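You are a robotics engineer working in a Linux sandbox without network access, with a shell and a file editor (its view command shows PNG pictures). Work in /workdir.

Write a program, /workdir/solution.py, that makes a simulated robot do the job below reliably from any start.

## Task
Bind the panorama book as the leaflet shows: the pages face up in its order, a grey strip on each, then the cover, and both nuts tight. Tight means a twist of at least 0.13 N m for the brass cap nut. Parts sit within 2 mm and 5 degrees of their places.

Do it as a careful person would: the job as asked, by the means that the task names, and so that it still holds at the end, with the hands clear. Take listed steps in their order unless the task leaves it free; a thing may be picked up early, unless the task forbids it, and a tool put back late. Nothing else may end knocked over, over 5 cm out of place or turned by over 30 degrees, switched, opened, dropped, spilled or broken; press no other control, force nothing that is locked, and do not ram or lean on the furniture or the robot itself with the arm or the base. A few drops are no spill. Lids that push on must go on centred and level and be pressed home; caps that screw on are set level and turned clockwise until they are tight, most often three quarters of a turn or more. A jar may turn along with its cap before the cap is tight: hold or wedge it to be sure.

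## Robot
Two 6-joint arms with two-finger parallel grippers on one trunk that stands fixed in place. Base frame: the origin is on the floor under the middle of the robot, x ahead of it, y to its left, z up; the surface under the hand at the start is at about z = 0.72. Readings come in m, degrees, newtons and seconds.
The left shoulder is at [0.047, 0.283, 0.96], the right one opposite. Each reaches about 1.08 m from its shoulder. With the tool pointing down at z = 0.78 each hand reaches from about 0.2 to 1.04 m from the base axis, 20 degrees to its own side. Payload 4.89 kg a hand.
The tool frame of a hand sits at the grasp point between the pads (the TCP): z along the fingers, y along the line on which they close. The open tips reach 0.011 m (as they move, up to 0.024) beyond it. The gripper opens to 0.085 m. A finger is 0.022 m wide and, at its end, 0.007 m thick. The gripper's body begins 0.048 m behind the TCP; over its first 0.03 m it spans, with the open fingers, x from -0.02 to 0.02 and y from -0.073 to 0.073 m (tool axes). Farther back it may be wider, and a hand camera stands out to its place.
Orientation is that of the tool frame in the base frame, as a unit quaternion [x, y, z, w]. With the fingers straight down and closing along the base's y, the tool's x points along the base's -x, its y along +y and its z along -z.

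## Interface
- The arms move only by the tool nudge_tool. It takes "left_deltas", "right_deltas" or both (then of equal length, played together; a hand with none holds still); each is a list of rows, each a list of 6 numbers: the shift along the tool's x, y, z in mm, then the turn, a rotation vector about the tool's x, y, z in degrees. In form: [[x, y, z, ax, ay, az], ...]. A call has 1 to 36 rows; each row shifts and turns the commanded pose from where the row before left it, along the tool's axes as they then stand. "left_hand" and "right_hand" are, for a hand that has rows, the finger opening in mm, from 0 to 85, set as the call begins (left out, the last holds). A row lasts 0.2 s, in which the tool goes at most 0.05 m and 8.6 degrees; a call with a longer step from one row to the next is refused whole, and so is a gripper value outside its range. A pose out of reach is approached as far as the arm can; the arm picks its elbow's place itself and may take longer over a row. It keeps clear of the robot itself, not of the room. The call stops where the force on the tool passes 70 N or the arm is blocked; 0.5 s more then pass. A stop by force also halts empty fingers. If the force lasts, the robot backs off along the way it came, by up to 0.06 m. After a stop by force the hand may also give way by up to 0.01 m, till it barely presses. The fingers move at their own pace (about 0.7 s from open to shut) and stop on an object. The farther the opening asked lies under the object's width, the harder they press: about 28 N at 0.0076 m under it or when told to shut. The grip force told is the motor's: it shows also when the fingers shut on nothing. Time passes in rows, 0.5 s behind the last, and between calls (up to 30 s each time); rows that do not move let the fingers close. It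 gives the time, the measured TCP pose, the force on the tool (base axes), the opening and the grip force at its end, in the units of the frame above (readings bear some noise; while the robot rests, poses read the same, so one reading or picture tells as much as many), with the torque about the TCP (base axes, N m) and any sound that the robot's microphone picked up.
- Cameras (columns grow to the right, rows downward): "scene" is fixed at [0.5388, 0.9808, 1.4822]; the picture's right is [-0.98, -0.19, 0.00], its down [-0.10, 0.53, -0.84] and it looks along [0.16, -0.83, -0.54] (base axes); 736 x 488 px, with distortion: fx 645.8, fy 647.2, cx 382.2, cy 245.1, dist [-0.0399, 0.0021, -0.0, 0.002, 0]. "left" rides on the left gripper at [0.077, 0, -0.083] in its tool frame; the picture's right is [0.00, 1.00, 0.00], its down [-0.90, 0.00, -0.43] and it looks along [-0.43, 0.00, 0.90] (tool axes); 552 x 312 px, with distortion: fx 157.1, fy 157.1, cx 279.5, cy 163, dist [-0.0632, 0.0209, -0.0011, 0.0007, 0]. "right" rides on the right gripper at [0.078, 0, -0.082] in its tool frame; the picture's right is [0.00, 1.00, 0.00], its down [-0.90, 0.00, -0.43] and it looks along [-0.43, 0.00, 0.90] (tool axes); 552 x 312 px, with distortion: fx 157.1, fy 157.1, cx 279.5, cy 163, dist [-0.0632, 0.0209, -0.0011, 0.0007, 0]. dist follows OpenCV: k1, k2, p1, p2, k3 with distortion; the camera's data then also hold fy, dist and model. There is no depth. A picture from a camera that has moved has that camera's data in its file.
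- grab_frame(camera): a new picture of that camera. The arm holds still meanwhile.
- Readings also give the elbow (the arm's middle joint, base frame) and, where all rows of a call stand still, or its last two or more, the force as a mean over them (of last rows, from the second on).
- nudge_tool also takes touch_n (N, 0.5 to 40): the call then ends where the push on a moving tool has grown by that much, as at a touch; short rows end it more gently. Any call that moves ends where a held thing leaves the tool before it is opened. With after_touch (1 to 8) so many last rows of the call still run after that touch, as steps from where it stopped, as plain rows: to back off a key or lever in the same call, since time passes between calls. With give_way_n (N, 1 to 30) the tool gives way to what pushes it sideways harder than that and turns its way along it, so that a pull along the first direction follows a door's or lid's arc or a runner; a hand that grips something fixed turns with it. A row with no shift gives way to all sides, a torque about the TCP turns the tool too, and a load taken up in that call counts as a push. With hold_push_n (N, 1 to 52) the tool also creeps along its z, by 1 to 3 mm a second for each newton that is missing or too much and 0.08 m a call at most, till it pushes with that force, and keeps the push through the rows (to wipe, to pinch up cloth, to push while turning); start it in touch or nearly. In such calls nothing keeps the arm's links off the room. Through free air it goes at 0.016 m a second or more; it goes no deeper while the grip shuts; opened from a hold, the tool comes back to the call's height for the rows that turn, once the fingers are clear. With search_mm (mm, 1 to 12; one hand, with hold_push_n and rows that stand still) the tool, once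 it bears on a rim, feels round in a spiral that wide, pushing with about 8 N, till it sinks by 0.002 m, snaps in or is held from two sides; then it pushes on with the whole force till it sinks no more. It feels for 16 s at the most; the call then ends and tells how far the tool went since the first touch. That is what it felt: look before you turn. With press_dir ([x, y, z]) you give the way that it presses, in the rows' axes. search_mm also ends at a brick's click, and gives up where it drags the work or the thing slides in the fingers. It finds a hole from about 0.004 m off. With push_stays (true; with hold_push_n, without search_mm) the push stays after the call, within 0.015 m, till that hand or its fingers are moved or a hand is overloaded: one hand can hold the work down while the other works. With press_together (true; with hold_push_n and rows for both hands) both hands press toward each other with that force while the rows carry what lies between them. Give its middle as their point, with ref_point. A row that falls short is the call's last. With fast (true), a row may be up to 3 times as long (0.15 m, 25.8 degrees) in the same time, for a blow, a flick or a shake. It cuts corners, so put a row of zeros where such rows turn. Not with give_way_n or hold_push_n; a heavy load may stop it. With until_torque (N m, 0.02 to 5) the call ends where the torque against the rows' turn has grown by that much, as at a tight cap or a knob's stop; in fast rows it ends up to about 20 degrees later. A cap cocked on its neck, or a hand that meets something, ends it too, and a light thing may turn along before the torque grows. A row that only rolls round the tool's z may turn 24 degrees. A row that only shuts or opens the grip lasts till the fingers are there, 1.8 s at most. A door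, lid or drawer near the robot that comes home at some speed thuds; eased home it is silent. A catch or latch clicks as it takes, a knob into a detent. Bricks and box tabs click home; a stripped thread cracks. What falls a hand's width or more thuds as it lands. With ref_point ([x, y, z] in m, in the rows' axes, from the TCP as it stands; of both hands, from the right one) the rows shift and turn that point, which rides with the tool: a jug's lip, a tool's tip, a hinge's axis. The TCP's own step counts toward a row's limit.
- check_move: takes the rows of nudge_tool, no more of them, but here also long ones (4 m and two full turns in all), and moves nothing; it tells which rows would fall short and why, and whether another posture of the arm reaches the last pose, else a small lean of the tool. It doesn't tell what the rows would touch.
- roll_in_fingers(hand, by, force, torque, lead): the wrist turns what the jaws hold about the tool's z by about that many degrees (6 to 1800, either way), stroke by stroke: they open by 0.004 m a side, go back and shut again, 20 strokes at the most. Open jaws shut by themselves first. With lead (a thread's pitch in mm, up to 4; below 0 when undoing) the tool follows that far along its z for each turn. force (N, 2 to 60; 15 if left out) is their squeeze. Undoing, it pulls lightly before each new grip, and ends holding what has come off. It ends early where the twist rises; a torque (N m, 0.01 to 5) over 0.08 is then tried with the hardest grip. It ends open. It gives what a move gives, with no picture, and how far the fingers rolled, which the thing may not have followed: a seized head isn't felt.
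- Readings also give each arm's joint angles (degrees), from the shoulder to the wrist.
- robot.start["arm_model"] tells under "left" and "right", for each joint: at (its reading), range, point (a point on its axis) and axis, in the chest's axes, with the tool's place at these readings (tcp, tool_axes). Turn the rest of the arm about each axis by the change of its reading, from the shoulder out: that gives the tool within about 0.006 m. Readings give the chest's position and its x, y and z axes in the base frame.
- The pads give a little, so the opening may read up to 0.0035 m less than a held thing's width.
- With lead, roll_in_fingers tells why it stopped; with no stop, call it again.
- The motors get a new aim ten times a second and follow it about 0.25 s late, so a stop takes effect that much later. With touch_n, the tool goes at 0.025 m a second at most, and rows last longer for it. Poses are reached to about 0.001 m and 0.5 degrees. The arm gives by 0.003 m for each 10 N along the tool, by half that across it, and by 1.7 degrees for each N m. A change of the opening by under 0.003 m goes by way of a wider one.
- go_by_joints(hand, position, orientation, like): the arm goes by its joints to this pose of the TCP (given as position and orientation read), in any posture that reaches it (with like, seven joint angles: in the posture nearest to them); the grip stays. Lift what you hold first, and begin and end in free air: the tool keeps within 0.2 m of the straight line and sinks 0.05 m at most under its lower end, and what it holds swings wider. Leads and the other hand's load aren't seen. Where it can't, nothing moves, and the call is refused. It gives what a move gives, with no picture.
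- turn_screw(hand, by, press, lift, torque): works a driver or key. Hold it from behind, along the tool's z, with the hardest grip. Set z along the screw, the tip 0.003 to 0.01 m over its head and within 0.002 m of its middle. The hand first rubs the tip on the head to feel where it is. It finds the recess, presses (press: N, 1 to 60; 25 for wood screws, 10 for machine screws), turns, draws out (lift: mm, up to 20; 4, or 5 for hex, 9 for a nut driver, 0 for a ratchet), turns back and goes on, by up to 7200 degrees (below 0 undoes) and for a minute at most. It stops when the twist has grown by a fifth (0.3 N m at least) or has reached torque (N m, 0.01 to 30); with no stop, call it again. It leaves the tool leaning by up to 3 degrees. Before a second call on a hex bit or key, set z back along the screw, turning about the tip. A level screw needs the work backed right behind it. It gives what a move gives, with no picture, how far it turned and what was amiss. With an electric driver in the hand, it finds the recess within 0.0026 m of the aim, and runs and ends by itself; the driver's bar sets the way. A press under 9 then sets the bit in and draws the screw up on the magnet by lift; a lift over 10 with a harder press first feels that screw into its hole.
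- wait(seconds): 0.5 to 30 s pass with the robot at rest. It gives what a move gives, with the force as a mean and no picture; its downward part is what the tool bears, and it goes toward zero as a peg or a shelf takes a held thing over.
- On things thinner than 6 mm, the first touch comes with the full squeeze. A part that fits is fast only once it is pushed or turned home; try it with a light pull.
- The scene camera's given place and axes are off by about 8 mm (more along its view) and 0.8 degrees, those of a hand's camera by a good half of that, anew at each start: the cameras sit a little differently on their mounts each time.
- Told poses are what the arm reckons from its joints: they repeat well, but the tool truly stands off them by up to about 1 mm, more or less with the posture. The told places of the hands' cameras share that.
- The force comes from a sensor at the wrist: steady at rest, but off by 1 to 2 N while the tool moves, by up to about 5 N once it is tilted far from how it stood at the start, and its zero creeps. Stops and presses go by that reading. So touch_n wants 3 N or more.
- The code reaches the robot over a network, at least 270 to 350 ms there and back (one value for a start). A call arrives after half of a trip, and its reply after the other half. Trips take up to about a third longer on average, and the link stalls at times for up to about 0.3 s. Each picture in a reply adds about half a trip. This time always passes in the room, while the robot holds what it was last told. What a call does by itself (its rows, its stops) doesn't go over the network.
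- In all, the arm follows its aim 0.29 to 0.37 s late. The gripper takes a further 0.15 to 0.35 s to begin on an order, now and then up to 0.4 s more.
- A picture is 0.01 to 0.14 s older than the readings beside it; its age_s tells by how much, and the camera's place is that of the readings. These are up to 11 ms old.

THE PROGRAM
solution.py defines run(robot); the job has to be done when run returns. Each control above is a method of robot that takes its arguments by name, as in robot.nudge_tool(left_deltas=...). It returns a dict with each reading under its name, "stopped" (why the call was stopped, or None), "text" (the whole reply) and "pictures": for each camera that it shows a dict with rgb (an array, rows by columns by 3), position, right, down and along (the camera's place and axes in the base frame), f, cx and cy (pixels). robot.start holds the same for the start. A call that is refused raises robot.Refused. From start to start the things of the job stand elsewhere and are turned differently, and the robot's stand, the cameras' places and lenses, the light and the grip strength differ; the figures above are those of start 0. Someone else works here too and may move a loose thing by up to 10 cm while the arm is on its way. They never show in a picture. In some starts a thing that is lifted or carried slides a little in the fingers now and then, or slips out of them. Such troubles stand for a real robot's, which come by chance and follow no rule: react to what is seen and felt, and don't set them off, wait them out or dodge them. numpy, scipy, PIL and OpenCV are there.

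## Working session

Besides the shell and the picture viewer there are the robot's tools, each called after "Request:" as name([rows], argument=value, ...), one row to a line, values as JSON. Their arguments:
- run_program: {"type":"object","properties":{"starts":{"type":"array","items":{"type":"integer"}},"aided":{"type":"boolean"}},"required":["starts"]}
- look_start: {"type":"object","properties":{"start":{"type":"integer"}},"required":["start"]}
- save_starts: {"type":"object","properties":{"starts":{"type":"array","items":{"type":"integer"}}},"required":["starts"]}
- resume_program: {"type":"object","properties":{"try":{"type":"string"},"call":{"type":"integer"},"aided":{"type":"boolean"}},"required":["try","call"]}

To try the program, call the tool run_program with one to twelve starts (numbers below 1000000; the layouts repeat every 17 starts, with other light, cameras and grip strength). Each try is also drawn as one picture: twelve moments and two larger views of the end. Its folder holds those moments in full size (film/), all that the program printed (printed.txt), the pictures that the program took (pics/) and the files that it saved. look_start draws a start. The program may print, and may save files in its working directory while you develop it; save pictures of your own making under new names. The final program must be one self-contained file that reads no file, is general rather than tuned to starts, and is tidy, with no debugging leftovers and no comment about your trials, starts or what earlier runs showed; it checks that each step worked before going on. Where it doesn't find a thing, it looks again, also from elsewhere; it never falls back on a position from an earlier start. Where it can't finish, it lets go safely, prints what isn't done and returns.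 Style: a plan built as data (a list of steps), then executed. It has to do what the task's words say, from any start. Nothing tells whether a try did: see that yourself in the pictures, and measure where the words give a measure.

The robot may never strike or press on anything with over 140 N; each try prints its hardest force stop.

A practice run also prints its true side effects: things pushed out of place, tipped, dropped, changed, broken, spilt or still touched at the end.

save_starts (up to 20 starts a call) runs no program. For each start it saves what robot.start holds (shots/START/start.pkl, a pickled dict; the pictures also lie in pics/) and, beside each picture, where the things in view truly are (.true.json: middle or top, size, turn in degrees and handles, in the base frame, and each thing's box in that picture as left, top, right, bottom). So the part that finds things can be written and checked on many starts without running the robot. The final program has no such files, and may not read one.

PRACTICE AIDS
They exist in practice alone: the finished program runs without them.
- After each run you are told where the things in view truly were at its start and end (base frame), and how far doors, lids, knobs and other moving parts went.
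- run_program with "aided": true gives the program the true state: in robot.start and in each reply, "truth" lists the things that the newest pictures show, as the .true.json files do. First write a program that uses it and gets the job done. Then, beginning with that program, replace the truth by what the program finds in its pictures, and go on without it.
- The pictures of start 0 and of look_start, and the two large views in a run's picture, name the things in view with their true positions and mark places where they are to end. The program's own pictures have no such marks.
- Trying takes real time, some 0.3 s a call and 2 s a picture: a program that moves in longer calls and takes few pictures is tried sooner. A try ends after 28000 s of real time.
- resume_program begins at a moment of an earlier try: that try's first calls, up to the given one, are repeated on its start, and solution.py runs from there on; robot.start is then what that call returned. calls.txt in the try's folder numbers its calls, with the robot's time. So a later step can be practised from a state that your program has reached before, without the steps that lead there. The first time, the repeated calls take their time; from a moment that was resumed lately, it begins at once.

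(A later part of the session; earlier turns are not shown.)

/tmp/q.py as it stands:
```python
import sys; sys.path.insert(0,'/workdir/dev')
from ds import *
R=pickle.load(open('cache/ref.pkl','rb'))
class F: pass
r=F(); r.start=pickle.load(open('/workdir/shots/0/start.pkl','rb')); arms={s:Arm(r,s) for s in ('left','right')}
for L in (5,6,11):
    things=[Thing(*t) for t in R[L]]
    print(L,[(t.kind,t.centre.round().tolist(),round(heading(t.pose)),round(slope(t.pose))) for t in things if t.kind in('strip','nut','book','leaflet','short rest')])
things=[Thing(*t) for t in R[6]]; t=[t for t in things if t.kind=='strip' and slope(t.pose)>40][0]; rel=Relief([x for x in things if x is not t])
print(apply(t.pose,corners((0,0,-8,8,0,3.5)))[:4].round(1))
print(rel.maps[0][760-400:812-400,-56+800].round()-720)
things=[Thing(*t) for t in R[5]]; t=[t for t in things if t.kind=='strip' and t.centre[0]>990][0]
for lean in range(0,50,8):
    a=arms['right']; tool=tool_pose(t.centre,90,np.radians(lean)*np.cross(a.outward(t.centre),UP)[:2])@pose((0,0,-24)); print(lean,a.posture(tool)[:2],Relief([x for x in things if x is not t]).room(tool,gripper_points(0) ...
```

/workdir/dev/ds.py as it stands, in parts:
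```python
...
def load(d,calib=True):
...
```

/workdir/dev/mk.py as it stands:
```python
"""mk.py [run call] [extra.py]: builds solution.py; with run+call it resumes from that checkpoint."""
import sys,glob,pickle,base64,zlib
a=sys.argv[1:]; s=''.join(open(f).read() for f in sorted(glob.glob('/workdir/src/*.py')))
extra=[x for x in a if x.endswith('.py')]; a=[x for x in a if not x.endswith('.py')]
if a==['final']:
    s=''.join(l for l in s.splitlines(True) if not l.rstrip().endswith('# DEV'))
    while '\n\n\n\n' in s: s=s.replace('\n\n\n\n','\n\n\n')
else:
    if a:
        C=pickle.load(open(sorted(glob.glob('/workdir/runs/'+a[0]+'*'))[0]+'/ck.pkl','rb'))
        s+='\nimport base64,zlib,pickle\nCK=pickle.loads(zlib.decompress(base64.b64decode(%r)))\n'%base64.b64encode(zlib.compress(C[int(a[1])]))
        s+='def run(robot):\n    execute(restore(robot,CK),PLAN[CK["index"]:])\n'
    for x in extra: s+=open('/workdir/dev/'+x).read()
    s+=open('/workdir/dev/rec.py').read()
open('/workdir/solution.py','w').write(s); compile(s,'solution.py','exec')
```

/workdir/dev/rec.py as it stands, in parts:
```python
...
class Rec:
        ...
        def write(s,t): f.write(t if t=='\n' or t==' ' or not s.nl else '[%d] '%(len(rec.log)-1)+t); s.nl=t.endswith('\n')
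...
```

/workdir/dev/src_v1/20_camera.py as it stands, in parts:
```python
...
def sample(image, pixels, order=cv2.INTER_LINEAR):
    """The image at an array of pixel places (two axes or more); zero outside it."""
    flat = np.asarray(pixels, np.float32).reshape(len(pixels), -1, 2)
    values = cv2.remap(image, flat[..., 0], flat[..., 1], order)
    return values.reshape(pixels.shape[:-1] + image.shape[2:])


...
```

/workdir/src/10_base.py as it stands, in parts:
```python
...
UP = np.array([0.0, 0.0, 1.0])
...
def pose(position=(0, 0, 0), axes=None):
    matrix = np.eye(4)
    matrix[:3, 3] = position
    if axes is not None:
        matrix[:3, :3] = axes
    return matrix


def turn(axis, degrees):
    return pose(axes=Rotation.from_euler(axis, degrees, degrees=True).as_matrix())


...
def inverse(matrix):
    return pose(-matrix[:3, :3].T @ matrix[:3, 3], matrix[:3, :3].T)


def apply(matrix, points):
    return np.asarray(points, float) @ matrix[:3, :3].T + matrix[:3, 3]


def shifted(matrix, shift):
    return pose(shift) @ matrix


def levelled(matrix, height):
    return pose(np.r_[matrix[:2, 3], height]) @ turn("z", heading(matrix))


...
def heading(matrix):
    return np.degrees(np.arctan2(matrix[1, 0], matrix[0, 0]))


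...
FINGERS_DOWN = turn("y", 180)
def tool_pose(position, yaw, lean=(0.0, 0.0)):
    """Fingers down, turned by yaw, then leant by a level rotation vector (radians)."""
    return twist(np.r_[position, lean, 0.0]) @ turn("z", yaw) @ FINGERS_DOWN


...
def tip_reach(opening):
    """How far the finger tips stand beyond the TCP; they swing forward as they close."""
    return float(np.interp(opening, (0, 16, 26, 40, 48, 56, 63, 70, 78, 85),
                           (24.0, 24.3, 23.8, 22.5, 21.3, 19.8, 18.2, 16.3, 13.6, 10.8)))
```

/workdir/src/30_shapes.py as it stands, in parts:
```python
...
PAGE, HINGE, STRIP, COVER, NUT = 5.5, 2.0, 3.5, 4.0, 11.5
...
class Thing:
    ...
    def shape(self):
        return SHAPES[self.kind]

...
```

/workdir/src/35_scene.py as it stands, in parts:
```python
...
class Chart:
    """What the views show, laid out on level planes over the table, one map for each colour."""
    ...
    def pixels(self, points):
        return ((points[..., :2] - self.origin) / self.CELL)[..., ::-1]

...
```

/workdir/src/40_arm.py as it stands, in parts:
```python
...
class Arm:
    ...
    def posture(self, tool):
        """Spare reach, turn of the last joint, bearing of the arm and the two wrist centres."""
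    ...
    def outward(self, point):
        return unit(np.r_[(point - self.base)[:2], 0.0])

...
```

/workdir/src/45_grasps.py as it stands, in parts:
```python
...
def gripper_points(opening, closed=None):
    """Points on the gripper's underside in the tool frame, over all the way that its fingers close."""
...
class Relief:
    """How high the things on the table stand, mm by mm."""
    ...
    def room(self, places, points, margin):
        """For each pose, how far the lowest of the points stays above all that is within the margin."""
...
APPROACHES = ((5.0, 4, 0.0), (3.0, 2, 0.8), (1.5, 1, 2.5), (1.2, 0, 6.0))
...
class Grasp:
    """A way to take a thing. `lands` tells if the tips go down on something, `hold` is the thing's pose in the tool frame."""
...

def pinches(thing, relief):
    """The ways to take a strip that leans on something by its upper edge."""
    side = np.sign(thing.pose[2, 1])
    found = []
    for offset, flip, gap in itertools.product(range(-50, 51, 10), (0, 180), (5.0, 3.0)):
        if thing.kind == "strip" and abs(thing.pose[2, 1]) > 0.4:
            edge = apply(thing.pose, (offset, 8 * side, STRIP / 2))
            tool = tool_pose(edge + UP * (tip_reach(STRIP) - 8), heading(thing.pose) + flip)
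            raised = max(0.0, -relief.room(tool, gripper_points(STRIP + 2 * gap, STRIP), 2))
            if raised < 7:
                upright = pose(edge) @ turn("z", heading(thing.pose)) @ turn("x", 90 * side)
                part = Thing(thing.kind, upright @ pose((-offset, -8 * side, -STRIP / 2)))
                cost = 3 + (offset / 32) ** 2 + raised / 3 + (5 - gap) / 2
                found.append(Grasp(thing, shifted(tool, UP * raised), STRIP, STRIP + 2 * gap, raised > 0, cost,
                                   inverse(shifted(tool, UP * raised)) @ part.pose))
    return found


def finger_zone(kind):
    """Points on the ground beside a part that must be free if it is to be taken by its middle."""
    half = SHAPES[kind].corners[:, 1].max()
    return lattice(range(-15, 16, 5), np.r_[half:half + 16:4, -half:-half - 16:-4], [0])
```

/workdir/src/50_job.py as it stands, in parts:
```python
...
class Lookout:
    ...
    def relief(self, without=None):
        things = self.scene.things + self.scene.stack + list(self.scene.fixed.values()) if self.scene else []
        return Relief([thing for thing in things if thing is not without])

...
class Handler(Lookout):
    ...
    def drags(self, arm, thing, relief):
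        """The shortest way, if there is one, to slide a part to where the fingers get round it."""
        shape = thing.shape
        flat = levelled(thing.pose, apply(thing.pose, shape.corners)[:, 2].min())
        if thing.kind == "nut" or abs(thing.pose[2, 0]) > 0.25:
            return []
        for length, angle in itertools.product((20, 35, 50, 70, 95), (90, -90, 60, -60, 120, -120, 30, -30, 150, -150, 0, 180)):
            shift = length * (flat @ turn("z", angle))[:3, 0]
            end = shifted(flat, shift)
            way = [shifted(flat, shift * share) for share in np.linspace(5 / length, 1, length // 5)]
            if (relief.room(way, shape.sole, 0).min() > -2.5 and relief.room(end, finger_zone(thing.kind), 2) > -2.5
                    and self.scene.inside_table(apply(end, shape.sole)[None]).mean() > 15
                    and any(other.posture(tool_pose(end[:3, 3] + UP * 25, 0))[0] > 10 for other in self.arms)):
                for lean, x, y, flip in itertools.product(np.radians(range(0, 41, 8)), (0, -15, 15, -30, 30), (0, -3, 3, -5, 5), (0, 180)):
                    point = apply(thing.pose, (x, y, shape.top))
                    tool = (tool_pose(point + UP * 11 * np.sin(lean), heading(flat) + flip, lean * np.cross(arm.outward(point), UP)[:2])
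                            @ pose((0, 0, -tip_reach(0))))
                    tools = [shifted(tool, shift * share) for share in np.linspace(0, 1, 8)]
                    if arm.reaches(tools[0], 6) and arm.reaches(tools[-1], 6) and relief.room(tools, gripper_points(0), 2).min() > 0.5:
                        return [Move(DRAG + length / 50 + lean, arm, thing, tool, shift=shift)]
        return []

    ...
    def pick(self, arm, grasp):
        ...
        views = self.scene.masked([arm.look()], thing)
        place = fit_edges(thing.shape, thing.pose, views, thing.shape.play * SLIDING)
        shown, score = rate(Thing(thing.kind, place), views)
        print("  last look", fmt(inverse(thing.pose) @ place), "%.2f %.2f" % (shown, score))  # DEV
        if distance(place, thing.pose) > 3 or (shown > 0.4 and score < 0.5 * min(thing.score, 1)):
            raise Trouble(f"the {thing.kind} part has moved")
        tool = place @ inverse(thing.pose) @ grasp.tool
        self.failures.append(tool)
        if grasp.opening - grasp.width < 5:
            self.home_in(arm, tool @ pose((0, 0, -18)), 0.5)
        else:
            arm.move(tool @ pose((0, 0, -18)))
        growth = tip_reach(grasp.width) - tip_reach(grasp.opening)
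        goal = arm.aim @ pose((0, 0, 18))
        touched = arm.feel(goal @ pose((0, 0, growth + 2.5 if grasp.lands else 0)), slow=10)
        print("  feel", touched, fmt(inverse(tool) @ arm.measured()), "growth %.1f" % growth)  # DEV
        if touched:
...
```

```bash
cd /workdir; python3 - <<'E'
f='src/45_grasps.py'; s=open(f).read()
a=s.index('def pinches'); b=s.index('def finger_zone')
s=s[:a]+'''def pinches(thing, relief):
    """The ways to take a strip that leans on something by its faces, which sets it on edge."""
    if thing.kind != "strip" or abs(thing.pose[2, 1]) < 0.4:
        return []
    side, found = np.sign(thing.pose[2, 1]), []
    for offset, flip, (gap, margin, tightness) in itertools.product(range(-50, 51, 10), (0, 180), APPROACHES):
        edge = pose(apply(thing.pose, (offset, 8 * side, 0))) @ turn("z", heading(thing.pose)) @ pose((0, -4 * side, 1))
        tool = edge @ pose((0, 0, tip_reach(STRIP) - 8)) @ turn("z", flip) @ FINGERS_DOWN
        raised = max(0.0, -relief.room(tool, gripper_points(8 + 2 * gap, 6), margin))
        if raised < 6:
            tool = shifted(tool, UP * raised)
            upright = edge @ turn("x", 90 * side) @ pose((-offset, -8 * side, -STRIP / 2))
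            cost = 3 + tightness + (offset / 32) ** 2 + raised / 3
            found.append(Grasp(thing, tool, STRIP, 8 + 2 * gap, raised > 0, cost, inverse(tool) @ upright))
    return found


'''+s[b:]
open(f,'w').write(s)
f='src/50_job.py'; s=open(f).read()
s=s.replace("itertools.product((20, 35, 50, 70, 95), (90, -90, 60, -60, 120, -120, 30, -30, 150, -150, 0, 180))","itertools.product((20, 35, 50, 70, 95, 120, 145), sorted(range(-180, 180, 15), key=lambda a: abs(abs(a) - 90)))")
s=s.replace("if grasp.opening - grasp.width < 5:","if grasp.opening - grasp.width < 5 or grasp.width == STRIP:")
open(f,'w').write(s)
E
cd dev; (timeout 550 python3 t17.py 5 > /tmp/a.txt 2>&1 &  timeout 550 python3 t17.py 6 > /tmp/b.txt 2>&1; wait); cat /tmp/a.txt /tmp/b.txt | cut -c1-500; cd ..; python3 dev/mk.py
```

```text
5 40s 21 redL0 PUT[740. 165. 720.] redR1w38 strR0 yelR0 strR0 greR0 strR4w4 PUT[ 748. -154.  736.] strR0 bluR0 DRAG[ 643. -221.  722.][-20.   0.   0.] strR0 purR0 SURVEY TROUBLE found no strip part that can be taken SURVEY TROUBLE found no strip part that can be taken SURVEY TROUBLE found no strip part that can be taken SURVEY TROUBLE found no strip part that can be taken SURVEY TROUBLE found no strip part that can be taken SURVEY TROUBLE found no strip part that can be taken SURVEY TROUBLE foun
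6 16s 24 redL2w38 strR0 yelR0 strL0 greL1w56 strL0 bluR0w56 DRAG[ 601. -100.  722.][-20.  -0.   0.] strR0 purL0 strR6w4 PUT[705. -58. 736.] strR0 covR0
```

```bash
cd /workdir/dev; cat >> /tmp/q.py <<'E'
ch=Chart.__new__(Chart); ch.origin,tab=pickle.load(open('cache/table5.pkl','rb'))
print([ (x,float(sample(tab,ch.pixels(np.array([[[x,-68.]]])))[0,0])) for x in range(580,1060,40)])
rel=Relief([x for x in things if x is not t and x.kind in('nut','book','leaflet','rest','short rest')])
for lean in np.radians(range(0,41,8)):
    point=apply(t.pose,(0,0,3.5)); tool=tool_pose(point+UP*11*np.sin(lean),80,lean*np.cross(a.outward(point),UP)[:2])@pose((0,0,-24)); P=gripper_points(0)
    rr=[rel.room(tool,P[i:i+1],2) for i in range(len(P))]; print(round(np.degrees(lean)),a.posture(tool)[0],min(rr),P[np.argmin(rr)])
flat=levelled(t.pose,720)
for length in (95,120,145):
  for ang in range(45,135,15):
    shift=length*(flat@turn('z',ang))[:3,0]; end=shifted(flat,shift); way=[shifted(flat,shift*s) for s in np.linspace(5/length,1,length//5)]
    print(length,ang,end[:2,3].round(),rel.room(way,t.shape.sole,0).min(),rel.room(end,finger_zone('strip'),2),round(a.posture(tool_pose(end[:3,3]+UP*25,0))[0]))
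E
python3 /tmp/q.py | tail -25
```

```text
[(580, 0.0), (620, 0.0), (660, 34.49937438964844), (700, 72.69938659667969), (740, 110.89946746826172), (780, 149.0995330810547), (820, 187.29962158203125), (860, 225.4996795654297), (900, 215.71092224121094), (940, 177.51084899902344), (980, 139.31076049804688), (1020, 101.1106948852539)]
0 -85.09634813587058 -3.0 [-20. -73. -45.]
8 -48.325489349471695 3.3565674 [11.   7.5 24. ]
16 -14.392893514239972 3.2158203 [11.   7.5 24. ]
24 15.662490936065979 3.0806274 [11.   7.5 24. ]
32 40.780532869599824 2.9536743 [11.   7.5 24. ]
40 59.94877448930299 2.8373413 [11.   7.5 24. ]
95 45 [952.   9.] 0.0 -7.5 -65
95 60 [934.  -8.] -16.5 -16.5 -41
95 75 [921. -29.] -16.5 -16.5 -20
95 90 [914. -52.] -31.149536 -7.5 -3
95 105 [913. -77.] -31.149536 0.0 7
95 120 [ 918. -101.] -60.149536 -31.149536 11
120 45 [938.  29.] -16.5 -7.5 -61
120 60 [915.   8.] -16.5 -7.5 -30
120 75 [898. -18.] -16.5 -16.5 -3
120 90 [889. -48.] -31.149536 -11.5 18
120 105 [888. -80.] -31.149536 -11.5 31
120 120 [ 895. -110.] -60.149536 -31.149536 36
145 45 [923.  50.] -16.5 -7.5 -57
145 60 [896.  24.] -16.5 -7.5 -20
145 75 [875.  -8.] -16.5 -16.5 13
145 90 [864. -44.] -31.149536 -16.5 39
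145 105 [863. -82.] -31.149536 -11.5 56
145 120 [ 871. -119.] -60.149536 -31.149536 61
```

Request:
run_program(starts=[2,11,6,3], aided=true)

```text
start 2: the program ran to its end; ended at 768 s after 378 calls; force stops 0; side effects: none; picture: runs/013_start2/film.png
truly, at the start (base frame, m): red album page middle [0.877, 0.312, 0.74], turned 2.0 degrees; spacer strip middle [0.694, 0.055, 0.739], turned -3.0 degrees; yellow album page middle [0.677, -0.109, 0.742], turned -23.0 degrees; spacer strip middle [0.691, 0.008, 0.739], turned -3.0 degrees; green album page middle [0.661, 0.27, 0.74], turned -96.0 degrees; spacer strip middle [0.907, 0.163, 0.722], turned 94.0 degrees; blue album page middle [0.884, -0.307, 0.74], turned 76.0 degrees; spacer strip middle [0.685, -0.084, 0.739], turned -8.0 degrees; purple album page middle [0.748, 0.261, 0.74], turned -96.0 degrees; spacer strip middle [0.917, -0.016, 0.722], turned 76.0 degrees; front album cover middle [0.697, -0.283, 0.735], turned 176.0 degrees; brass cap nut middle [0.861, 0.132, 0.726], turned -73.0 degrees; brass cap nut middle [0.935, 0.108, 0.726], turned 54.0 degrees; cover rest middle [0.771, -0.287, 0.728], turned -108.0 degrees; page rest middle [0.748, 0.261, 0.728], turned -96.0 degrees; strip rest middle [0.688, -0.039, 0.728], turned -3.0 degrees
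truly, at the end (base frame, m): red album page middle [0.84, 0.0, 0.744], turned -90.0 degrees; yellow album page middle [0.84, -0.001, 0.749], turned -90.0 degrees; green album page middle [0.84, 0.0, 0.754], turned -90.0 degrees; blue album page middle [0.84, -0.001, 0.76], turned -90.0 degrees; purple album page middle [0.84, 0.0, 0.765], turned -90.0 degrees; spacer strip middle [0.86, -0.001, 0.766], turned 90.0 degrees; front album cover middle [0.84, -0.001, 0.77], turned -90.0 degrees; brass cap nut middle [0.861, 0.132, 0.726], turned -73.0 degrees; brass cap nut middle [0.935, 0.108, 0.726], turned 54.0 degrees; back album cover middle [0.84, -0.001, 0.757], turned -90.0 degrees; strip rest middle [0.688, -0.039, 0.728], turned -3.0 degrees; cover rest middle [0.771, -0.287, 0.728], turned -108.0 degrees; album leaflet middle [1.12, -0.035, 0.853], turned -92.0 degrees; page rest middle [0.748, 0.261, 0.728], turned -96.0 degrees; yellow felt pen middle [0.8, 0.626, 0.795], turned -90.0 degrees; red felt pen middle [0.85, 0.626, 0.795], turned -90.0 degrees
, -0.7, 770.5], 1, 1.18)]
[378]   seat [0.3 0.9 0.4] (0.8 -0.2 0.2 | 0.6 0.1 -0.2)
[378]   posts (-0.3 -0.3 0.0 | 0.0 0.0 -0.3)
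[378] == step screw 0
 real 605 cpu 65

start 11: the program ran to its end; ended at 1228 s after 585 calls; force stops 0; side effects: none; picture: runs/013_start11/film.png
truly, at the start (base frame, m): red album page middle [0.944, 0.204, 0.725], turned -1.0 degrees; spacer strip middle [0.624, 0.128, 0.739], turned 71.0 degrees; yellow album page middle [0.779, -0.26, 0.739], turned -128.0 degrees; spacer strip middle [0.935, 0.134, 0.722], turned -122.0 degrees; green album page middle [0.728, -0.023, 0.739], turned 95.0 degrees; spacer strip middle [0.677, -0.174, 0.722], turned -5.0 degrees; blue album page middle [0.941, -0.25, 0.723], turned -72.0 degrees; spacer strip middle [0.962, 0.043, 0.722], turned 91.0 degrees; purple album page middle [0.765, 0.217, 0.74], turned -100.0 degrees; spacer strip middle [0.704, -0.081, 0.739], turned -1.0 degrees; front album cover middle [0.628, -0.379, 0.739], turned 98.0 degrees; brass cap nut middle [0.803, 0.062, 0.726], turned 170.0 degrees; brass cap nut middle [0.805, -0.179, 0.726], turned 121.0 degrees; cover rest middle [0.729, -0.307, 0.728], turned -85.0 degrees; page rest middle [0.734, 0.203, 0.728], turned -81.0 degrees; strip rest middle [0.692, -0.051, 0.728], turned -5.0 degrees
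truly, at the end (base frame, m): red album page middle [0.839, -0.05, 0.744], turned -90.0 degrees; yellow album page middle [0.84, -0.051, 0.749], turned -90.0 degrees; green album page middle [0.84, -0.05, 0.755], turned -90.0 degrees; spacer strip middle [0.86, -0.05, 0.761], turned -90.0 degrees; blue album page middle [0.839, -0.05, 0.76], turned -90.0 degrees; spacer strip middle [0.962, 0.043, 0.722], turned 91.0 degrees; purple album page middle [0.765, 0.217, 0.74], turned -100.0 degrees; front album cover middle [0.628, -0.379, 0.739], turned 98.0 degrees; brass cap nut middle [0.803, 0.062, 0.726], turned 170.0 degrees; brass cap nut middle [0.805, -0.179, 0.726], turned 121.0 degrees
n
[585] Stopped: found no strip part that can be taken. Not done: thread strip; thread purple; thread strip; thread cover; screw 0; screw 1; withdraw
 real 941 cpu 113

start 6: the program ran to its end; ended at 1102 s after 509 calls; force stops 0; side effects: none; picture: runs/013_start6/film.png
truly, at the start (base frame, m): red album page middle [0.867, 0.28, 0.734], turned -92.0 degrees; spacer strip middle [0.66, 0.144, 0.738], turned -140.0 degrees; yellow album page middle [0.733, -0.282, 0.74], turned -91.0 degrees; spacer strip middle [0.867, 0.111, 0.726], turned -14.0 degrees; green album page middle [0.693, 0.272, 0.735], turned 180.0 degrees; spacer strip middle [0.621, -0.1, 0.722], turned 91.0 degrees; blue album page middle [0.809, -0.332, 0.739], turned -90.0 degrees; spacer strip middle [0.781, -0.056, 0.728], turned 91.0 degrees; purple album page middle [0.66, 0.029, 0.739], turned 176.0 degrees; spacer strip middle [0.705, -0.147, 0.739], turned 1.0 degrees; front album cover middle [0.623, -0.264, 0.739], turned -65.0 degrees; brass cap nut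 middle [0.933, 0.053, 0.726], turned -52.0 degrees; brass cap nut middle [0.902, -0.003, 0.726], turned 28.0 degrees; cover rest middle [0.733, -0.282, 0.728], turned -91.0 degrees; page rest middle [0.737, 0.199, 0.728], turned -85.0 degrees; strip rest middle [0.704, -0.053, 0.728], turned 1.0 degrees
truly, at the end (base frame, m): red album page middle [0.839, -0.05, 0.744], turned -90.0 degrees; yellow album page middle [0.84, -0.05, 0.749], turned -90.0 degrees; spacer strip middle [0.859, -0.05, 0.756], turned 90.0 degrees; green album page middle [0.84, -0.05, 0.755], turned -90.0 degrees; spacer strip middle [0.621, -0.1, 0.722], turned 91.0 degrees; blue album page middle [0.809, -0.333, 0.739], turned -91.0 degrees; spacer strip middle [0.781, -0.056, 0.728], turned 91.0 degrees; purple album page middle [0.66, 0.029, 0.739], turned 176.0 degrees; front album cover middle [0.623, -0.264, 0.739], turned -65.0 degrees; brass cap nut middle [0.933, 0.053, 0.726], turned -52.0 degrees; brass cap nut middle [0.902, -0.003, 0.726], turned 28.0 degrees
trip part that can be taken. Not done: thread strip; thread blue; thread strip; thread purple; thread strip; thread cover; screw 0; screw 1; withdraw
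 real 823 cpu 93

start 3: the program ran to its end; ended at 962 s after 502 calls; force stops 0; side effects: none; picture: runs/013_start3/film.png
truly, at the start (base frame, m): red album page middle [0.866, 0.179, 0.74], turned 56.0 degrees; spacer strip middle [0.656, 0.003, 0.735], turned -100.0 degrees; yellow album page middle [0.714, -0.049, 0.736], turned -118.0 degrees; spacer strip middle [0.7, 0.122, 0.731], turned 171.0 degrees; green album page middle [0.662, 0.146, 0.74], turned -89.0 degrees; spacer strip middle [0.6, -0.04, 0.722], turned 89.0 degrees; blue album page middle [0.917, -0.083, 0.723], turned -91.0 degrees; spacer strip middle [0.605, 0.142, 0.722], turned 84.0 degrees; purple album page middle [0.745, 0.274, 0.738], turned -85.0 degrees; spacer strip middle [0.628, -0.165, 0.731], turned -117.0 degrees; front album cover middle [0.827, -0.331, 0.734], turned -96.0 degrees; brass cap nut middle [0.816, -0.101, 0.726], turned 12.0 degrees; brass cap nut middle [0.899, 0.04, 0.726], turned -138.0 degrees; cover rest middle [0.755, -0.235, 0.728], turned -90.0 degrees; page rest middle [0.755, 0.235, 0.728], turned -90.0 degrees; strip rest middle [0.698, 0.0, 0.728], turned 0.0 degrees
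truly, at the end (base frame, m): red album page middle [0.84, 0.0, 0.744], turned -90.0 degrees; yellow album page middle [0.841, 0.0, 0.749], turned -90.0 degrees; spacer strip middle [0.7, 0.122, 0.731], turned 171.0 degrees; green album page middle [0.84, 0.0, 0.757], turned -90.0 degrees; blue album page middle [0.917, -0.083, 0.723], turned -91.0 degrees; purple album page middle [0.745, 0.274, 0.738], turned -85.0 degrees; spacer strip middle [0.628, -0.165, 0.731], turned -117.0 degrees; front album cover middle [0.827, -0.331, 0.734], turned -96.0 degrees; brass cap nut middle [0.816, -0.101, 0.726], turned 12.0 degrees; brass cap nut middle [0.899, 0.04, 0.726], turned -138.0 degrees; yellow felt pen middle [0.8, 0.626, 0.795], turned -90.0 degrees; orange felt pen middle [0.8, 0.674, 0.795], turned -90.0 degrees; red felt pen middle [0.85, 0.626, 0.795], turned -90.0 degrees; blue felt pen middle [0.85, 0.674, 0.795], turned -90.0 degrees
 on the posts. Not done: thread green; thread strip; thread blue; thread strip; thread purple; thread strip; thread cover; screw 0; screw 1; withdraw
 real 827 cpu 70
```

```bash
cd /workdir; grep -v "moves\|last look\|inspect\|  feel\|  grip" runs/013_start2/out.txt | cut -c1-150 | head -150
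```

```text
[0] == step survey
[34] survey [('cov', 698, -282, 1.2), ('blu', 885, -306, 1.0), ('gre', 660, 270, 1.0), ('pur', 748, 261, 1.0), ('yel', 678, -109, 0.9), ('red', 877, 3
[42] book left (839.5 -0.6 741.0 | -0.0 -0.0 -90.1) 1.94 (-0.1 -0.1 0.0 | 0.0 0.0 -0.0)
[51] book right (840.6 0.1 740.9 | -0.0 -0.0 -90.1) 1.97 (-0.0 -0.1 0.0 | 0.0 0.0 -0.0)
[51] == step thread red
[56] pick red left (876.7 311.8 737.0 | 1.4 13.4 1.6) 0.93 cost 0.1 w 56/66 False (-0.0 0.0 18.3 | 0.0 -0.0 -0.0)
[64]     held (0.8 0.0 0.2 | 0.6 -0.3 -0.0) (0.8 0.1 0.2 | 0.7 -0.3 -0.0) met 89 89 0.90
[66]     held (0.8 0.0 0.2 | 0.8 -0.2 -0.1) (0.8 0.1 0.2 | 1.0 -0.2 -0.1) met 87 87 0.91
[66]     home [[-0.0, 0.0, 5.9], [-0.2, 0.0, 6.1]]
[68]     held (0.8 0.0 0.4 | 0.7 -0.1 -0.1) (0.8 0.0 0.4 | 0.8 -0.1 -0.0) met 87 87 0.91
[68]     home [[-0.1, 0.2, 0.1], [-0.3, 0.2, -0.2]]
[70]     held (0.8 0.0 0.5 | 0.7 -0.0 -0.0) (0.8 0.0 0.5 | 0.9 -0.0 -0.0) met 86 87 0.92
[70]   down False [[0.1, 0.1, -7.4], [-0.1, 0.1, -7.8]] [ 0.3 -0.2  0. ]
[71]   seated False 39.7 (-0.2 0.4 -39.7 | -0.2 0.3 -0.1) [ 0.3 -0.5  0. ]
[77]   seat [1.  0.1 0.3] (0.1 -1.0 0.4 | -0.4 -0.1 -0.0)
[77]   posts (-0.5 0.5 0.0 | 0.0 0.0 0.3)
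[77] == step thread strip
[82] pick strip left (693.3 54.8 736.9 | -0.0 0.6 176.6) 0.90 cost 0.0 w 16/26 False (0.0 0.0 22.8 | 0.0 -0.0 0.0)
[90]     held (-0.4 -0.1 0.1 | 0.1 -0.3 0.0) (-0.5 -0.1 -0.1 | 0.4 -0.5 0.0) met 37 37 0.84
[93]     held (-0.4 -0.0 -0.1 | -0.0 -0.4 0.0) (-0.4 -0.0 -0.4 | -0.6 -0.8 0.0) met 46 46 0.87
[93]     home [[-0.2, -0.0, 6.3], [-0.1, -0.0, 6.7]]
[95]     held (-0.5 -0.0 0.0 | 0.0 -0.3 0.0) (-0.5 -0.0 -0.2 | -0.1 -0.6 0.0) met 44 44 0.86
[95]     home [[-0.3, -0.2, 0.8], [-0.3, -0.2, 0.3]]
[97]     held (-0.4 -0.0 0.2 | 0.1 -0.1 0.0) (-0.4 0.0 0.2 | 0.3 -0.2 0.0) met 47 47 0.86
[97]   down False [[-0.0, -0.1, -6.9], [0.0, -0.1, -7.7]] [0.  0.2 0.4]
[98]   seated False 34.7 (0.4 -0.4 -34.6 | -0.2 0.5 -0.1) [-0.1  0.   0.8]
[104]   seat [ 1.3 90.3  0.8] (-0.3 -1.1 0.6 | -0.5 3.9 179.9)
[104]   seat [1.2 0.3 0.8] (0.3 1.1 0.6 | 2.5 0.3 -0.1)
[104]   posts (-0.3 0.7 0.0 | 0.0 0.0 0.2)
[104] == step thread yellow
[109] pick yellow right (678.1 -108.3 739.2 | 3.9 -0.1 -23.3) 0.94 cost 0.0 w 56/66 False (0.0 0.0 18.3 | 0.0 -0.0 0.0)
[117]     held (0.4 -0.1 1.2 | -0.2 0.5 -0.0) (0.2 -0.1 1.7 | -0.1 1.0 0.1) met 68 70 0.96
[119]     held (0.4 -0.1 0.9 | -0.4 0.0 -0.2) (0.5 0.0 0.7 | 0.0 0.2 -0.1) met 69 70 0.95
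[119]     home [[-0.1, -0.4, 5.4], [-0.1, -0.4, 6.1]]
[121]     held (0.4 0.0 0.7 | 0.1 0.1 -0.1) (0.5 0.2 -0.0 | 1.5 0.2 -0.1) met 68 70 0.94
[121]     home [[0.4, -0.3, -0.8], [0.5, -0.3, -0.6]]
[123]     held (0.5 0.1 0.4 | 0.4 0.2 -0.1) (0.6 0.2 -0.1 | 1.3 0.1 -0.0) met 70 71 0.95
[123]     home [[0.2, 0.4, 0.3], [0.4, 0.4, -0.0]]
[125]     held (0.5 0.1 0.4 | 0.4 0.2 -0.1) (0.6 0.2 -0.2 | 1.7 0.2 -0.0) met 68 71 0.95
[125]     home [[0.3, 0.6, -0.3], [-0.4, 0.6, -0.2]]
[127]     held (0.5 0.0 0.5 | 0.4 0.1 -0.1) (0.5 0.1 0.5 | 0.1 0.0 -0.1) met 72 71 0.95
[127]     home [[-0.4, -0.8, -0.3], [-0.3, -0.8, -0.1]]
[129]     held (0.6 0.0 0.5 | -0.1 -0.1 -0.1) (0.6 0.2 -0.1 | 1.2 0.1 -0.0) met 67 69 0.95
[129]     home [[0.1, 0.5, 0.5], [0.2, 0.5, 0.6]]
[131]     held (0.5 0.0 0.5 | 0.0 0.0 -0.1) (0.6 0.2 -0.0 | 1.0 -0.0 -0.1) met 70 70 0.95
[131]     home [[0.5, -0.4, -0.3], [0.6, -0.4, -0.3]]
[133]     held (0.5 0.1 0.5 | 0.0 0.1 -0.0) (0.5 0.1 0.7 | -0.7 0.0 -0.1) met 67 67 0.95
[133]     home [[-0.9, 0.3, 0.5], [-0.7, 0.3, -0.0]]
[136]     held (0.6 0.1 0.4 | 0.6 0.1 -0.1) (0.6 0.2 -0.1 | 1.6 0.1 -0.0) met 70 70 0.95
[136]   down False [[0.8, -0.5, -7.5], [0.2, -0.5, -7.7]] [ 0.8 -0.3  0.4]
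[137]   seated False 34.2 (1.2 0.1 -35.1 | 0.3 0.2 -0.3) [ 0.8  0.  -0.5]
[143]   seat [0.7 0.2 0.4] (0.1 0.5 -0.3 | 1.1 -0.3 -0.2)
[143]   posts (0.1 0.3 0.0 | 0.0 0.0 -0.2)
[143] == step thread strip
[148] pick strip left (906.7 162.8 720.0 | 0.0 0.0 93.9) 0.89 cost 0.0 w 16/26 True (-0.0 -0.0 24.3 | 0.0 -0.0 0.0)
[157]     held (0.4 -0.0 0.7 | -0.0 -0.2 -0.0) (0.4 0.0 0.8 | 1.3 -0.1 -0.0) met 45 45 0.85
[159]     held (0.4 -0.2 0.2 | -0.0 -0.8 0.0) (0.4 -0.1 -0.3 | 0.6 -1.3 0.1) met 42 41 0.83
[159]     home [[-0.9, -1.0, 5.2], [-1.1, -1.0, 6.4]]
[161]     held (0.3 -0.1 0.4 | -0.1 -0.4 -0.0) (0.3 -0.0 0.2 | 0.9 -0.6 0.0) met 41 41 0.82
[161]     home [[0.1, 0.1, 0.9], [0.0, 0.1, -0.2]]
[163]     held (0.4 0.0 0.8 | 0.0 -0.1 -0.1) (0.4 -0.0 0.9 | -0.3 -0.1 -0.1) met 46 47 0.80
[163]   down False [[0.2, 0.3, -6.6], [0.2, 0.3, -8.2]] [0.  0.1 0. ]
[164]   seated False 31.0 (0.6 -0.5 -30.7 | 0.0 1.0 -0.0) [-0.1  0.2  0.2]
[170]   seat [ 1.1 90.3  1.1] (0.3 -0.8 0.4 | -1.3 2.6 179.8)
[170]   seat [1.  0.3 1.1] (-0.3 0.8 0.4 | 1.6 0.8 -0.2)
[170]   posts (-0.4 0.7 0.0 | 0.0 0.0 -0.0)
[170] == step thread green
[174] pick green left (660.4 270.0 737.0 | 0.7 -0.7 -95.6) 0.96 cost 0.0 w 56/66 False (-0.0 -0.0 18.3 | 0.0 -0.0 0.0)
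[182]     held (-0.4 -0.0 -0.2 | -0.7 0.0 0.0) (-0.4 0.0 -0.3 | -0.8 0.0 0.1) met 90 90 0.97
[184]     held (-0.4 -0.0 -0.2 | -0.8 0.1 0.1) (-0.4 0.0 -0.2 | -0.9 0.1 0.1) met 90 90 0.95
[184]     home [[0.2, -0.3, 5.0], [-0.1, -0.3, 4.4]]
[186]     held (-0.5 -0.0 -0.2 | -0.8 0.1 0.0) (-0.5 -0.0 -0.2 | -0.9 0.1 0.0) met 88 89 0.92
[186]     home [[-0.3, 0.0, 0.3], [0.1, 0.0, 0.5]]
[188]     held (-0.4 -0.0 -0.1 | -0.7 0.1 0.0) (-0.4 -0.0 -0.1 | -0.9 0.1 0.0) met 85 85 0.94
[188]   down False [[-0.2, 0.3, -7.9], [0.3, 0.3, -7.8]] [0.4 0.2 0.3]
[189]   seated False 28.7 (-0.3 0.7 -28.6 | 0.1 -0.1 0.3) [ 0.4 -0.3  0.3]
[195]   seat [0.8 0.1 0.2] (-0.0 -0.6 0.3 | -0.3 -0.0 0.3)
[195]   posts (-0.6 0.6 0.0 | 0.0 0.0 -0.0)
[195] == step thread strip
[200] pick strip right (685.0 -86.2 737.1 | 0.2 3.4 171.5) 0.68 cost 0.0 w 16/26 False (-0.0 0.0 22.8 | -0.0 -0.0 0.0)
[208]     held (0.5 0.0 -0.2 | -0.0 -0.3 0.1) (0.2 -0.1 -3.4 | -0.7 3.0 -0.0) met 27 26 0.70
[211]     held (0.4 -0.0 -0.4 | -0.1 -0.3 -0.1) (0.6 0.0 -1.2 | 1.2 -0.9 -0.1) met 35 37 0.70
[211]     home [[-0.1, -0.4, 4.4], [0.0, -0.4, 4.7]]
[213]     held (0.6 -0.0 -0.3 | 0.0 -0.1 -0.1) (0.7 0.0 -0.9 | 1.8 -0.6 -0.1) met 36 37 0.70
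[213]     home [[-0.7, 0.3, 0.6], [-0.6, 0.3, 0.6]]
[215]     held (0.5 0.0 -0.3 | -0.1 -0.2 -0.1) (0.6 0.0 -0.9 | 0.2 -0.6 -0.1) met 34 35 0.74
[215]     home [[0.8, 0.0, -0.5], [1.0, 0.0, -0.4]]
[217]     held (0.4 -0.0 -0.3 | -0.0 -0.1 -0.1) (0.6 0.1 -0.9 | 1.7 -0.7 -0.1) met 33 34 0.70
[217]     home [[0.1, 0.1, 0.2], [0.3, 0.1, 0.3]]
[219]     held (0.6 -0.0 -0.0 | -0.1 0.1 -0.1) (0.6 -0.0 -0.1 | 0.2 0.0 -0.1) met 37 37 0.74
[219]   down False [[0.0, 0.0, -7.6], [0.2, 0.0, -7.9]] [ 0.7 -0.9  0.1]
[220]   seated False 22.1 (1.2 -0.3 -21.9 | -0.1 0.2 0.0) [1.1 0.  0.9]
[226]   seat [ 0.5 90.   1.1] (0.0 -0.2 1.1 | -0.1 2.8 179.8)
[226]   seat [0.3 0.  1.1] (-0.0 0.2 1.1 | 1.8 0.1 -0.2)
[226]   posts (0.1 0.2 0.0 | 0.0 0.0 -0.2)
[226] == step thread blue
[226]   seat [ 15.9 390.2  20.9] (306.4 44.7 -20.5 | 0.1 -1.0 165.9)
[230] pick blue right (884.5 -306.2 737.4 | -0.1 0.0 75.7) 0.96 cost 0.0 w 56/66 False (0.0 -0.0 18.3 | 0.0 -0.0 -0.0)
[238]     held (-0.9 0.0 -0.0 | 0.4 0.2 -0.2) (-0.9 0.1 -0.0 | 0.5 0.2 -0.2) met 89 89 0.95
[240]     held (-0.9 0.0 -0.1 | 0.2 0.3 -0.2) (-0.9 0.0 -0.0 | 0.3 0.3 -0.2) met 90 90 0.96
[240]     home [[-0.8, -0.2, 5.2], [-0.2, -0.2, 5.1]]
[242]     held (-0.9 0.0 -0.0 | 0.3 0.3 -0.2) (-0.9 0.1 0.0 | 0.4 0.3 -0.2) met 89 89 0.96
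[242]     home [[-0.5, -0.1, 0.4], [-0.7, -0.1, 0.3]]
[244]     held (-0.9 0.0 -0.0 | 0.3 0.3 -0.2) (-0.9 0.0 0.0 | 0.4 0.3 -0.2) met 91 91 0.96
[244]     home [[0.5, 0.2, 0.4], [0.4, 0.2, 0.3]]
[246]     held (-0.9 0.0 -0.0 | 0.3 0.3 -0.2) (-0.9 0.0 -0.0 | 0.4 0.3 -0.2) met 91 91 0.96
[246]     home [[0.5, 0.2, 0.4], [0.4, 0.2, 0.3]]
[248]     held (-0.9 0.0 -0.0 | 0.4 0.3 -0.2) (-0.9 0.1 -0.0 | 0.5 0.3 -0.2) met 89 89 0.96
[248]     home [[-0.6, -0.2, -1.1], [-0.8, -0.2, -1.0]]
[250]     held (-0.9 0.0 -0.0 | 0.3 0.3 -0.2) (-0.9 0.1 0.0 | 0.4 0.3 -0.2) met 90 90 0.96
[250]     home [[0.3, 0.2, 0.0], [0.2, 0.2, 0.6]]
[252]     held (-0.9 0.1 0.1 | 0.4 0.3 -0.2) (-0.9 0.1 0.1 | 0.6 0.4 -0.2) met 91 91 0.96
[252]   down False [[0.4, -0.3, -7.8], [0.2, -0.3, -7.3]] [ 0.4 -0.6 -0.1]
[253]   seated False 23.3 (0.9 0.0 -23.5 | 0.4 -0.2 -0.1) [0.6 0.5 0.2]
[259]   seat [0.8 0.2 0.5] (0.1 0.7 0.3 | 0.4 -0.1 -0.1)
[259]   posts (0.2 0.0 0.0 | 0.0 0.0 0.2)
[259] == step thread strip
[264] pick strip left (690.2 7.9 736.9 | -0.0 1.5 176.6) 0.91 cost 0.0 w 16/26 False (-0.0 0.0 22.8 | 0.0 -0.0 0.0)
[272]     held (-0.4 -0.0 0.1 | -0.0 -0.3 -0.0) (-0.4 -0.2 0.0 | -3.6 -0.4 -0.0) met 36 36 0.84
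[275]     held (-0.3 -0.0 -0.1 | -0.1 -0.4 -0.0) (-0.3 -0.0 -0.4 | -0.0 -0.7 -0.0) met 45 46 0.85
[275]     home [[-0.2, 0.5, 6.3], [-0.6, 0.5, 6.4]]
[277]     held (-0.4 -0.0 -0.1 | -0.1 -0.2 -0.0) (-0.4 -0.0 -0.5 | -1.1 -0.7 -0.0) met 43 43 0.87
[277]     home [[0.3, -0.2, -0.1], [0.5, -0.2, -0.4]]
[279]     held (-0.4 -0.0 -0.1 | -0.2 -0.3 -0.0) (-0.4 -0.0 -0.5 | -1.0 -0.7 -0.0) met 43 44 0.87
[279]     home [[0.3, -0.2, -0.1], [0.5, -0.2, -0.4]]
[281]     held (-0.3 0.0 -0.2 | -0.1 -0.3 -0.0) (-0.3 -0.0 -0.5 | -0.5 -0.7 -0.0) met 45 46 0.86
[281]     home [[-0.9, 0.6, -0.5], [-0.7, 0.6, 0.0]]
[283]     held (-0.4 -0.0 -0.0 | -0.1 -0.3 -0.0) (-0.4 -0.0 -0.2 | -0.4 -0.5 -0.0) met 44 45 0.87
[283]     home [[0.9, 0.0, 1.3], [0.3, 0.0, 1.3]]
[285]     held (-0.4 -0.0 -0.2 | -0.1 -0.3 -0.0) (-0.4 -0.1 -0.7 | -1.6 -0.7 -0.0) met 44 44 0.87
[285]     home [[-0.4, -0.4, -1.1], [-0.2, -0.4, -1.3]]
[287]     held (-0.3 -0.0 -0.2 | -0.1 -0.3 -0.0) (-0.3 -0.1 -0.6 | -1.3 -0.7 -0.0) met 44 45 0.86
[287]     home [[-0.5, -0.2, 0.3], [-0.3, -0.2, 0.0]]
[289]     held (-0.3 -0.0 0.1 | -0.1 -0.1 0.0) (-0.3 0.0 0.0 | 0.3 -0.1 0.0) met 45 45 0.86
[289]   down False [[-0.4, -0.5, -7.1], [-0.3, -0.5, -7.7]] [0.2 0.2 0.1]
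[290]   seated False 18.3 (0.2 -0.5 -18.4 | 0.0 0.3 -0.1) [ 0.2 -0.1  0.5]
[296]   seat [ 1.5 90.8  0.3] (0.8 -1.2 0.2 | -0.3 3.4 179.8)
[296]   seat [1.3 0.8 0.3] (-0.8 1.2 0.2 | 2.2 0.2 -0.1)
[296]   posts (-0.5 0.3 0.0 | 0.0 0.0 -0.2)
[296] == step thread purple
[300] pick purple left (747.7 261.2 737.2 | 0.3 -0.3 -95.7) 0.96 cost 0.0 w 56/66 False (-0.0 -0.0 18.3 | -0.0 -0.0 0.0)
[308]     held (-0.0 -0.0 -0.3 | -0.3 -0.0 -0.1) (-0.0 0.0 -0.3 | -0.4 -0.1 -0.1) met 89 89 0.92
[310]     held (-0.1 -0.0 -0.1 | -0.5 0.0 -0.0) (-0.1 0.0 -0.2 | -0.6 0.0 -0.0) met 88 88 0.90
[310]     home [[-0.0, 0.1, 5.7], [0.2, 0.1, 5.6]]
[312]     held (-0.1 -0.0 -0.1 | -0.5 -0.0 -0.1) (-0.1 -0.0 -0.1 | -0.7 -0.0 -0.1) met 86 86 0.90
[312]     home [[-0.2, 0.0, -0.4], [-0.0, 0.0, -0.5]]
[314]     held (-0.1 -0.0 -0.0 | -0.4 0.1 -0.0) (-0.1 -0.0 -0.0 | -0.5 0.1 -0.0) met 83 83 0.90
[314]   down False [[-0.0, 0.1, -8.1], [0.2, 0.1, -8.4]] [0. 0. 0.]
[315]   seated False 18.6 (-0.3 0.7 -18.5 | -0.2 0.2 0.2) [-0.2  0.3 -0.3]
[321]   seat [0.7 0.2 0. ] (0.2 -0.6 0.1 | -0.2 -0.0 0.2)
```

```bash
cd /workdir; for s in 11 6 3; do echo "=== $s"; grep -n "TROUBLE\|== step\|drag\|touch\|put down" runs/013_start$s/out.txt | cut -c1-170 | head -40; done
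```

```text
=== 11
1:[0] == step survey
5:[51] == step thread red
36:[90] == step thread strip
57:[118] == step thread yellow
78:[146] == step thread strip
101:[177] == step thread green
132:[215] == step thread strip
151:[240] == step thread blue
170:[265] == step thread strip
178:[309] drag strip right (677.6 -173.4 720.0 | 0.0 0.0 174.4) [ -2. -20.   0.] (0.0 3.0 27.5 | -0.0 -0.0 -0.0)
181:[314]   touch True (-0.1 1.2 0.0 | -0.1 -0.3 -0.2)
182:[315]   dragged (0.1 19.6 0.3 | 0.1 -0.2 -0.2) [0.1 3.8 6.1] None
204:[346] TROUBLE the strip part does not lie flat on the posts
210:[380] TROUBLE found no strip part that can be taken
216:[414] TROUBLE found no strip part that can be taken
222:[448] TROUBLE found no strip part that can be taken
228:[482] TROUBLE found no strip part that can be taken
234:[516] TROUBLE found no strip part that can be taken
240:[550] TROUBLE found no strip part that can be taken
246:[584] TROUBLE found no strip part that can be taken
=== 6
1:[0] == step survey
5:[51] == step thread red
36:[90] == step thread strip
61:[121] == step thread yellow
69:[133] TROUBLE the right arm stopped: stopped in row 6 (right hand): the held thing left the tool; the commanded pose is now the measured one
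91:[163] == step thread strip
112:[190] == step thread green
121:[204] put down green (701.5 195.2 737.0 | 0.0 0.0 94.9) roll -7 raised 0.0
131:[222] TROUBLE the left arm stopped: stopped in row 23 (left hand): the held thing left the tool; the commanded pose is now the measured one
151:[252] == step thread strip
174:[282] TROUBLE the strip part does not lie flat on the posts
186:[298] TROUBLE the fingers missed the strip part
194:[338] TROUBLE found no strip part that can be taken
200:[372] TROUBLE found no strip part that can be taken
206:[406] TROUBLE found no strip part that can be taken
212:[440] TROUBLE found no strip part that can be taken
218:[474] TROUBLE found no strip part that can be taken
224:[508] TROUBLE found no strip part that can be taken
=== 3
1:[0] == step survey
5:[51] == step thread red
34:[87] == step thread strip
66:[127] == step thread yellow
91:[158] == step thread strip
122:[198] TROUBLE the strip part does not lie flat on the posts
147:[232] TROUBLE the strip part does not lie flat on the posts
179:[268] == step thread green
205:[301] TROUBLE the green part does not lie flat on the posts
224:[325] TROUBLE the green part does not lie flat on the posts
247:[353] TROUBLE the green part does not lie flat on the posts
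266:[377] TROUBLE the green part does not lie flat on the posts
289:[405] TROUBLE the green part does not lie flat on the posts
297:[415] TROUBLE the left arm stopped: stopped in row 4 (left hand): the held thing left the tool; the commanded pose is now the measured one
308:[434] put down green (697.8 -15.9 737.0 | 0.0 0.0 0.1) roll -14 raised 4.2
331:[468] TROUBLE the green part does not lie flat on the posts
358:[500] TROUBLE the green part does not lie flat on the posts
```

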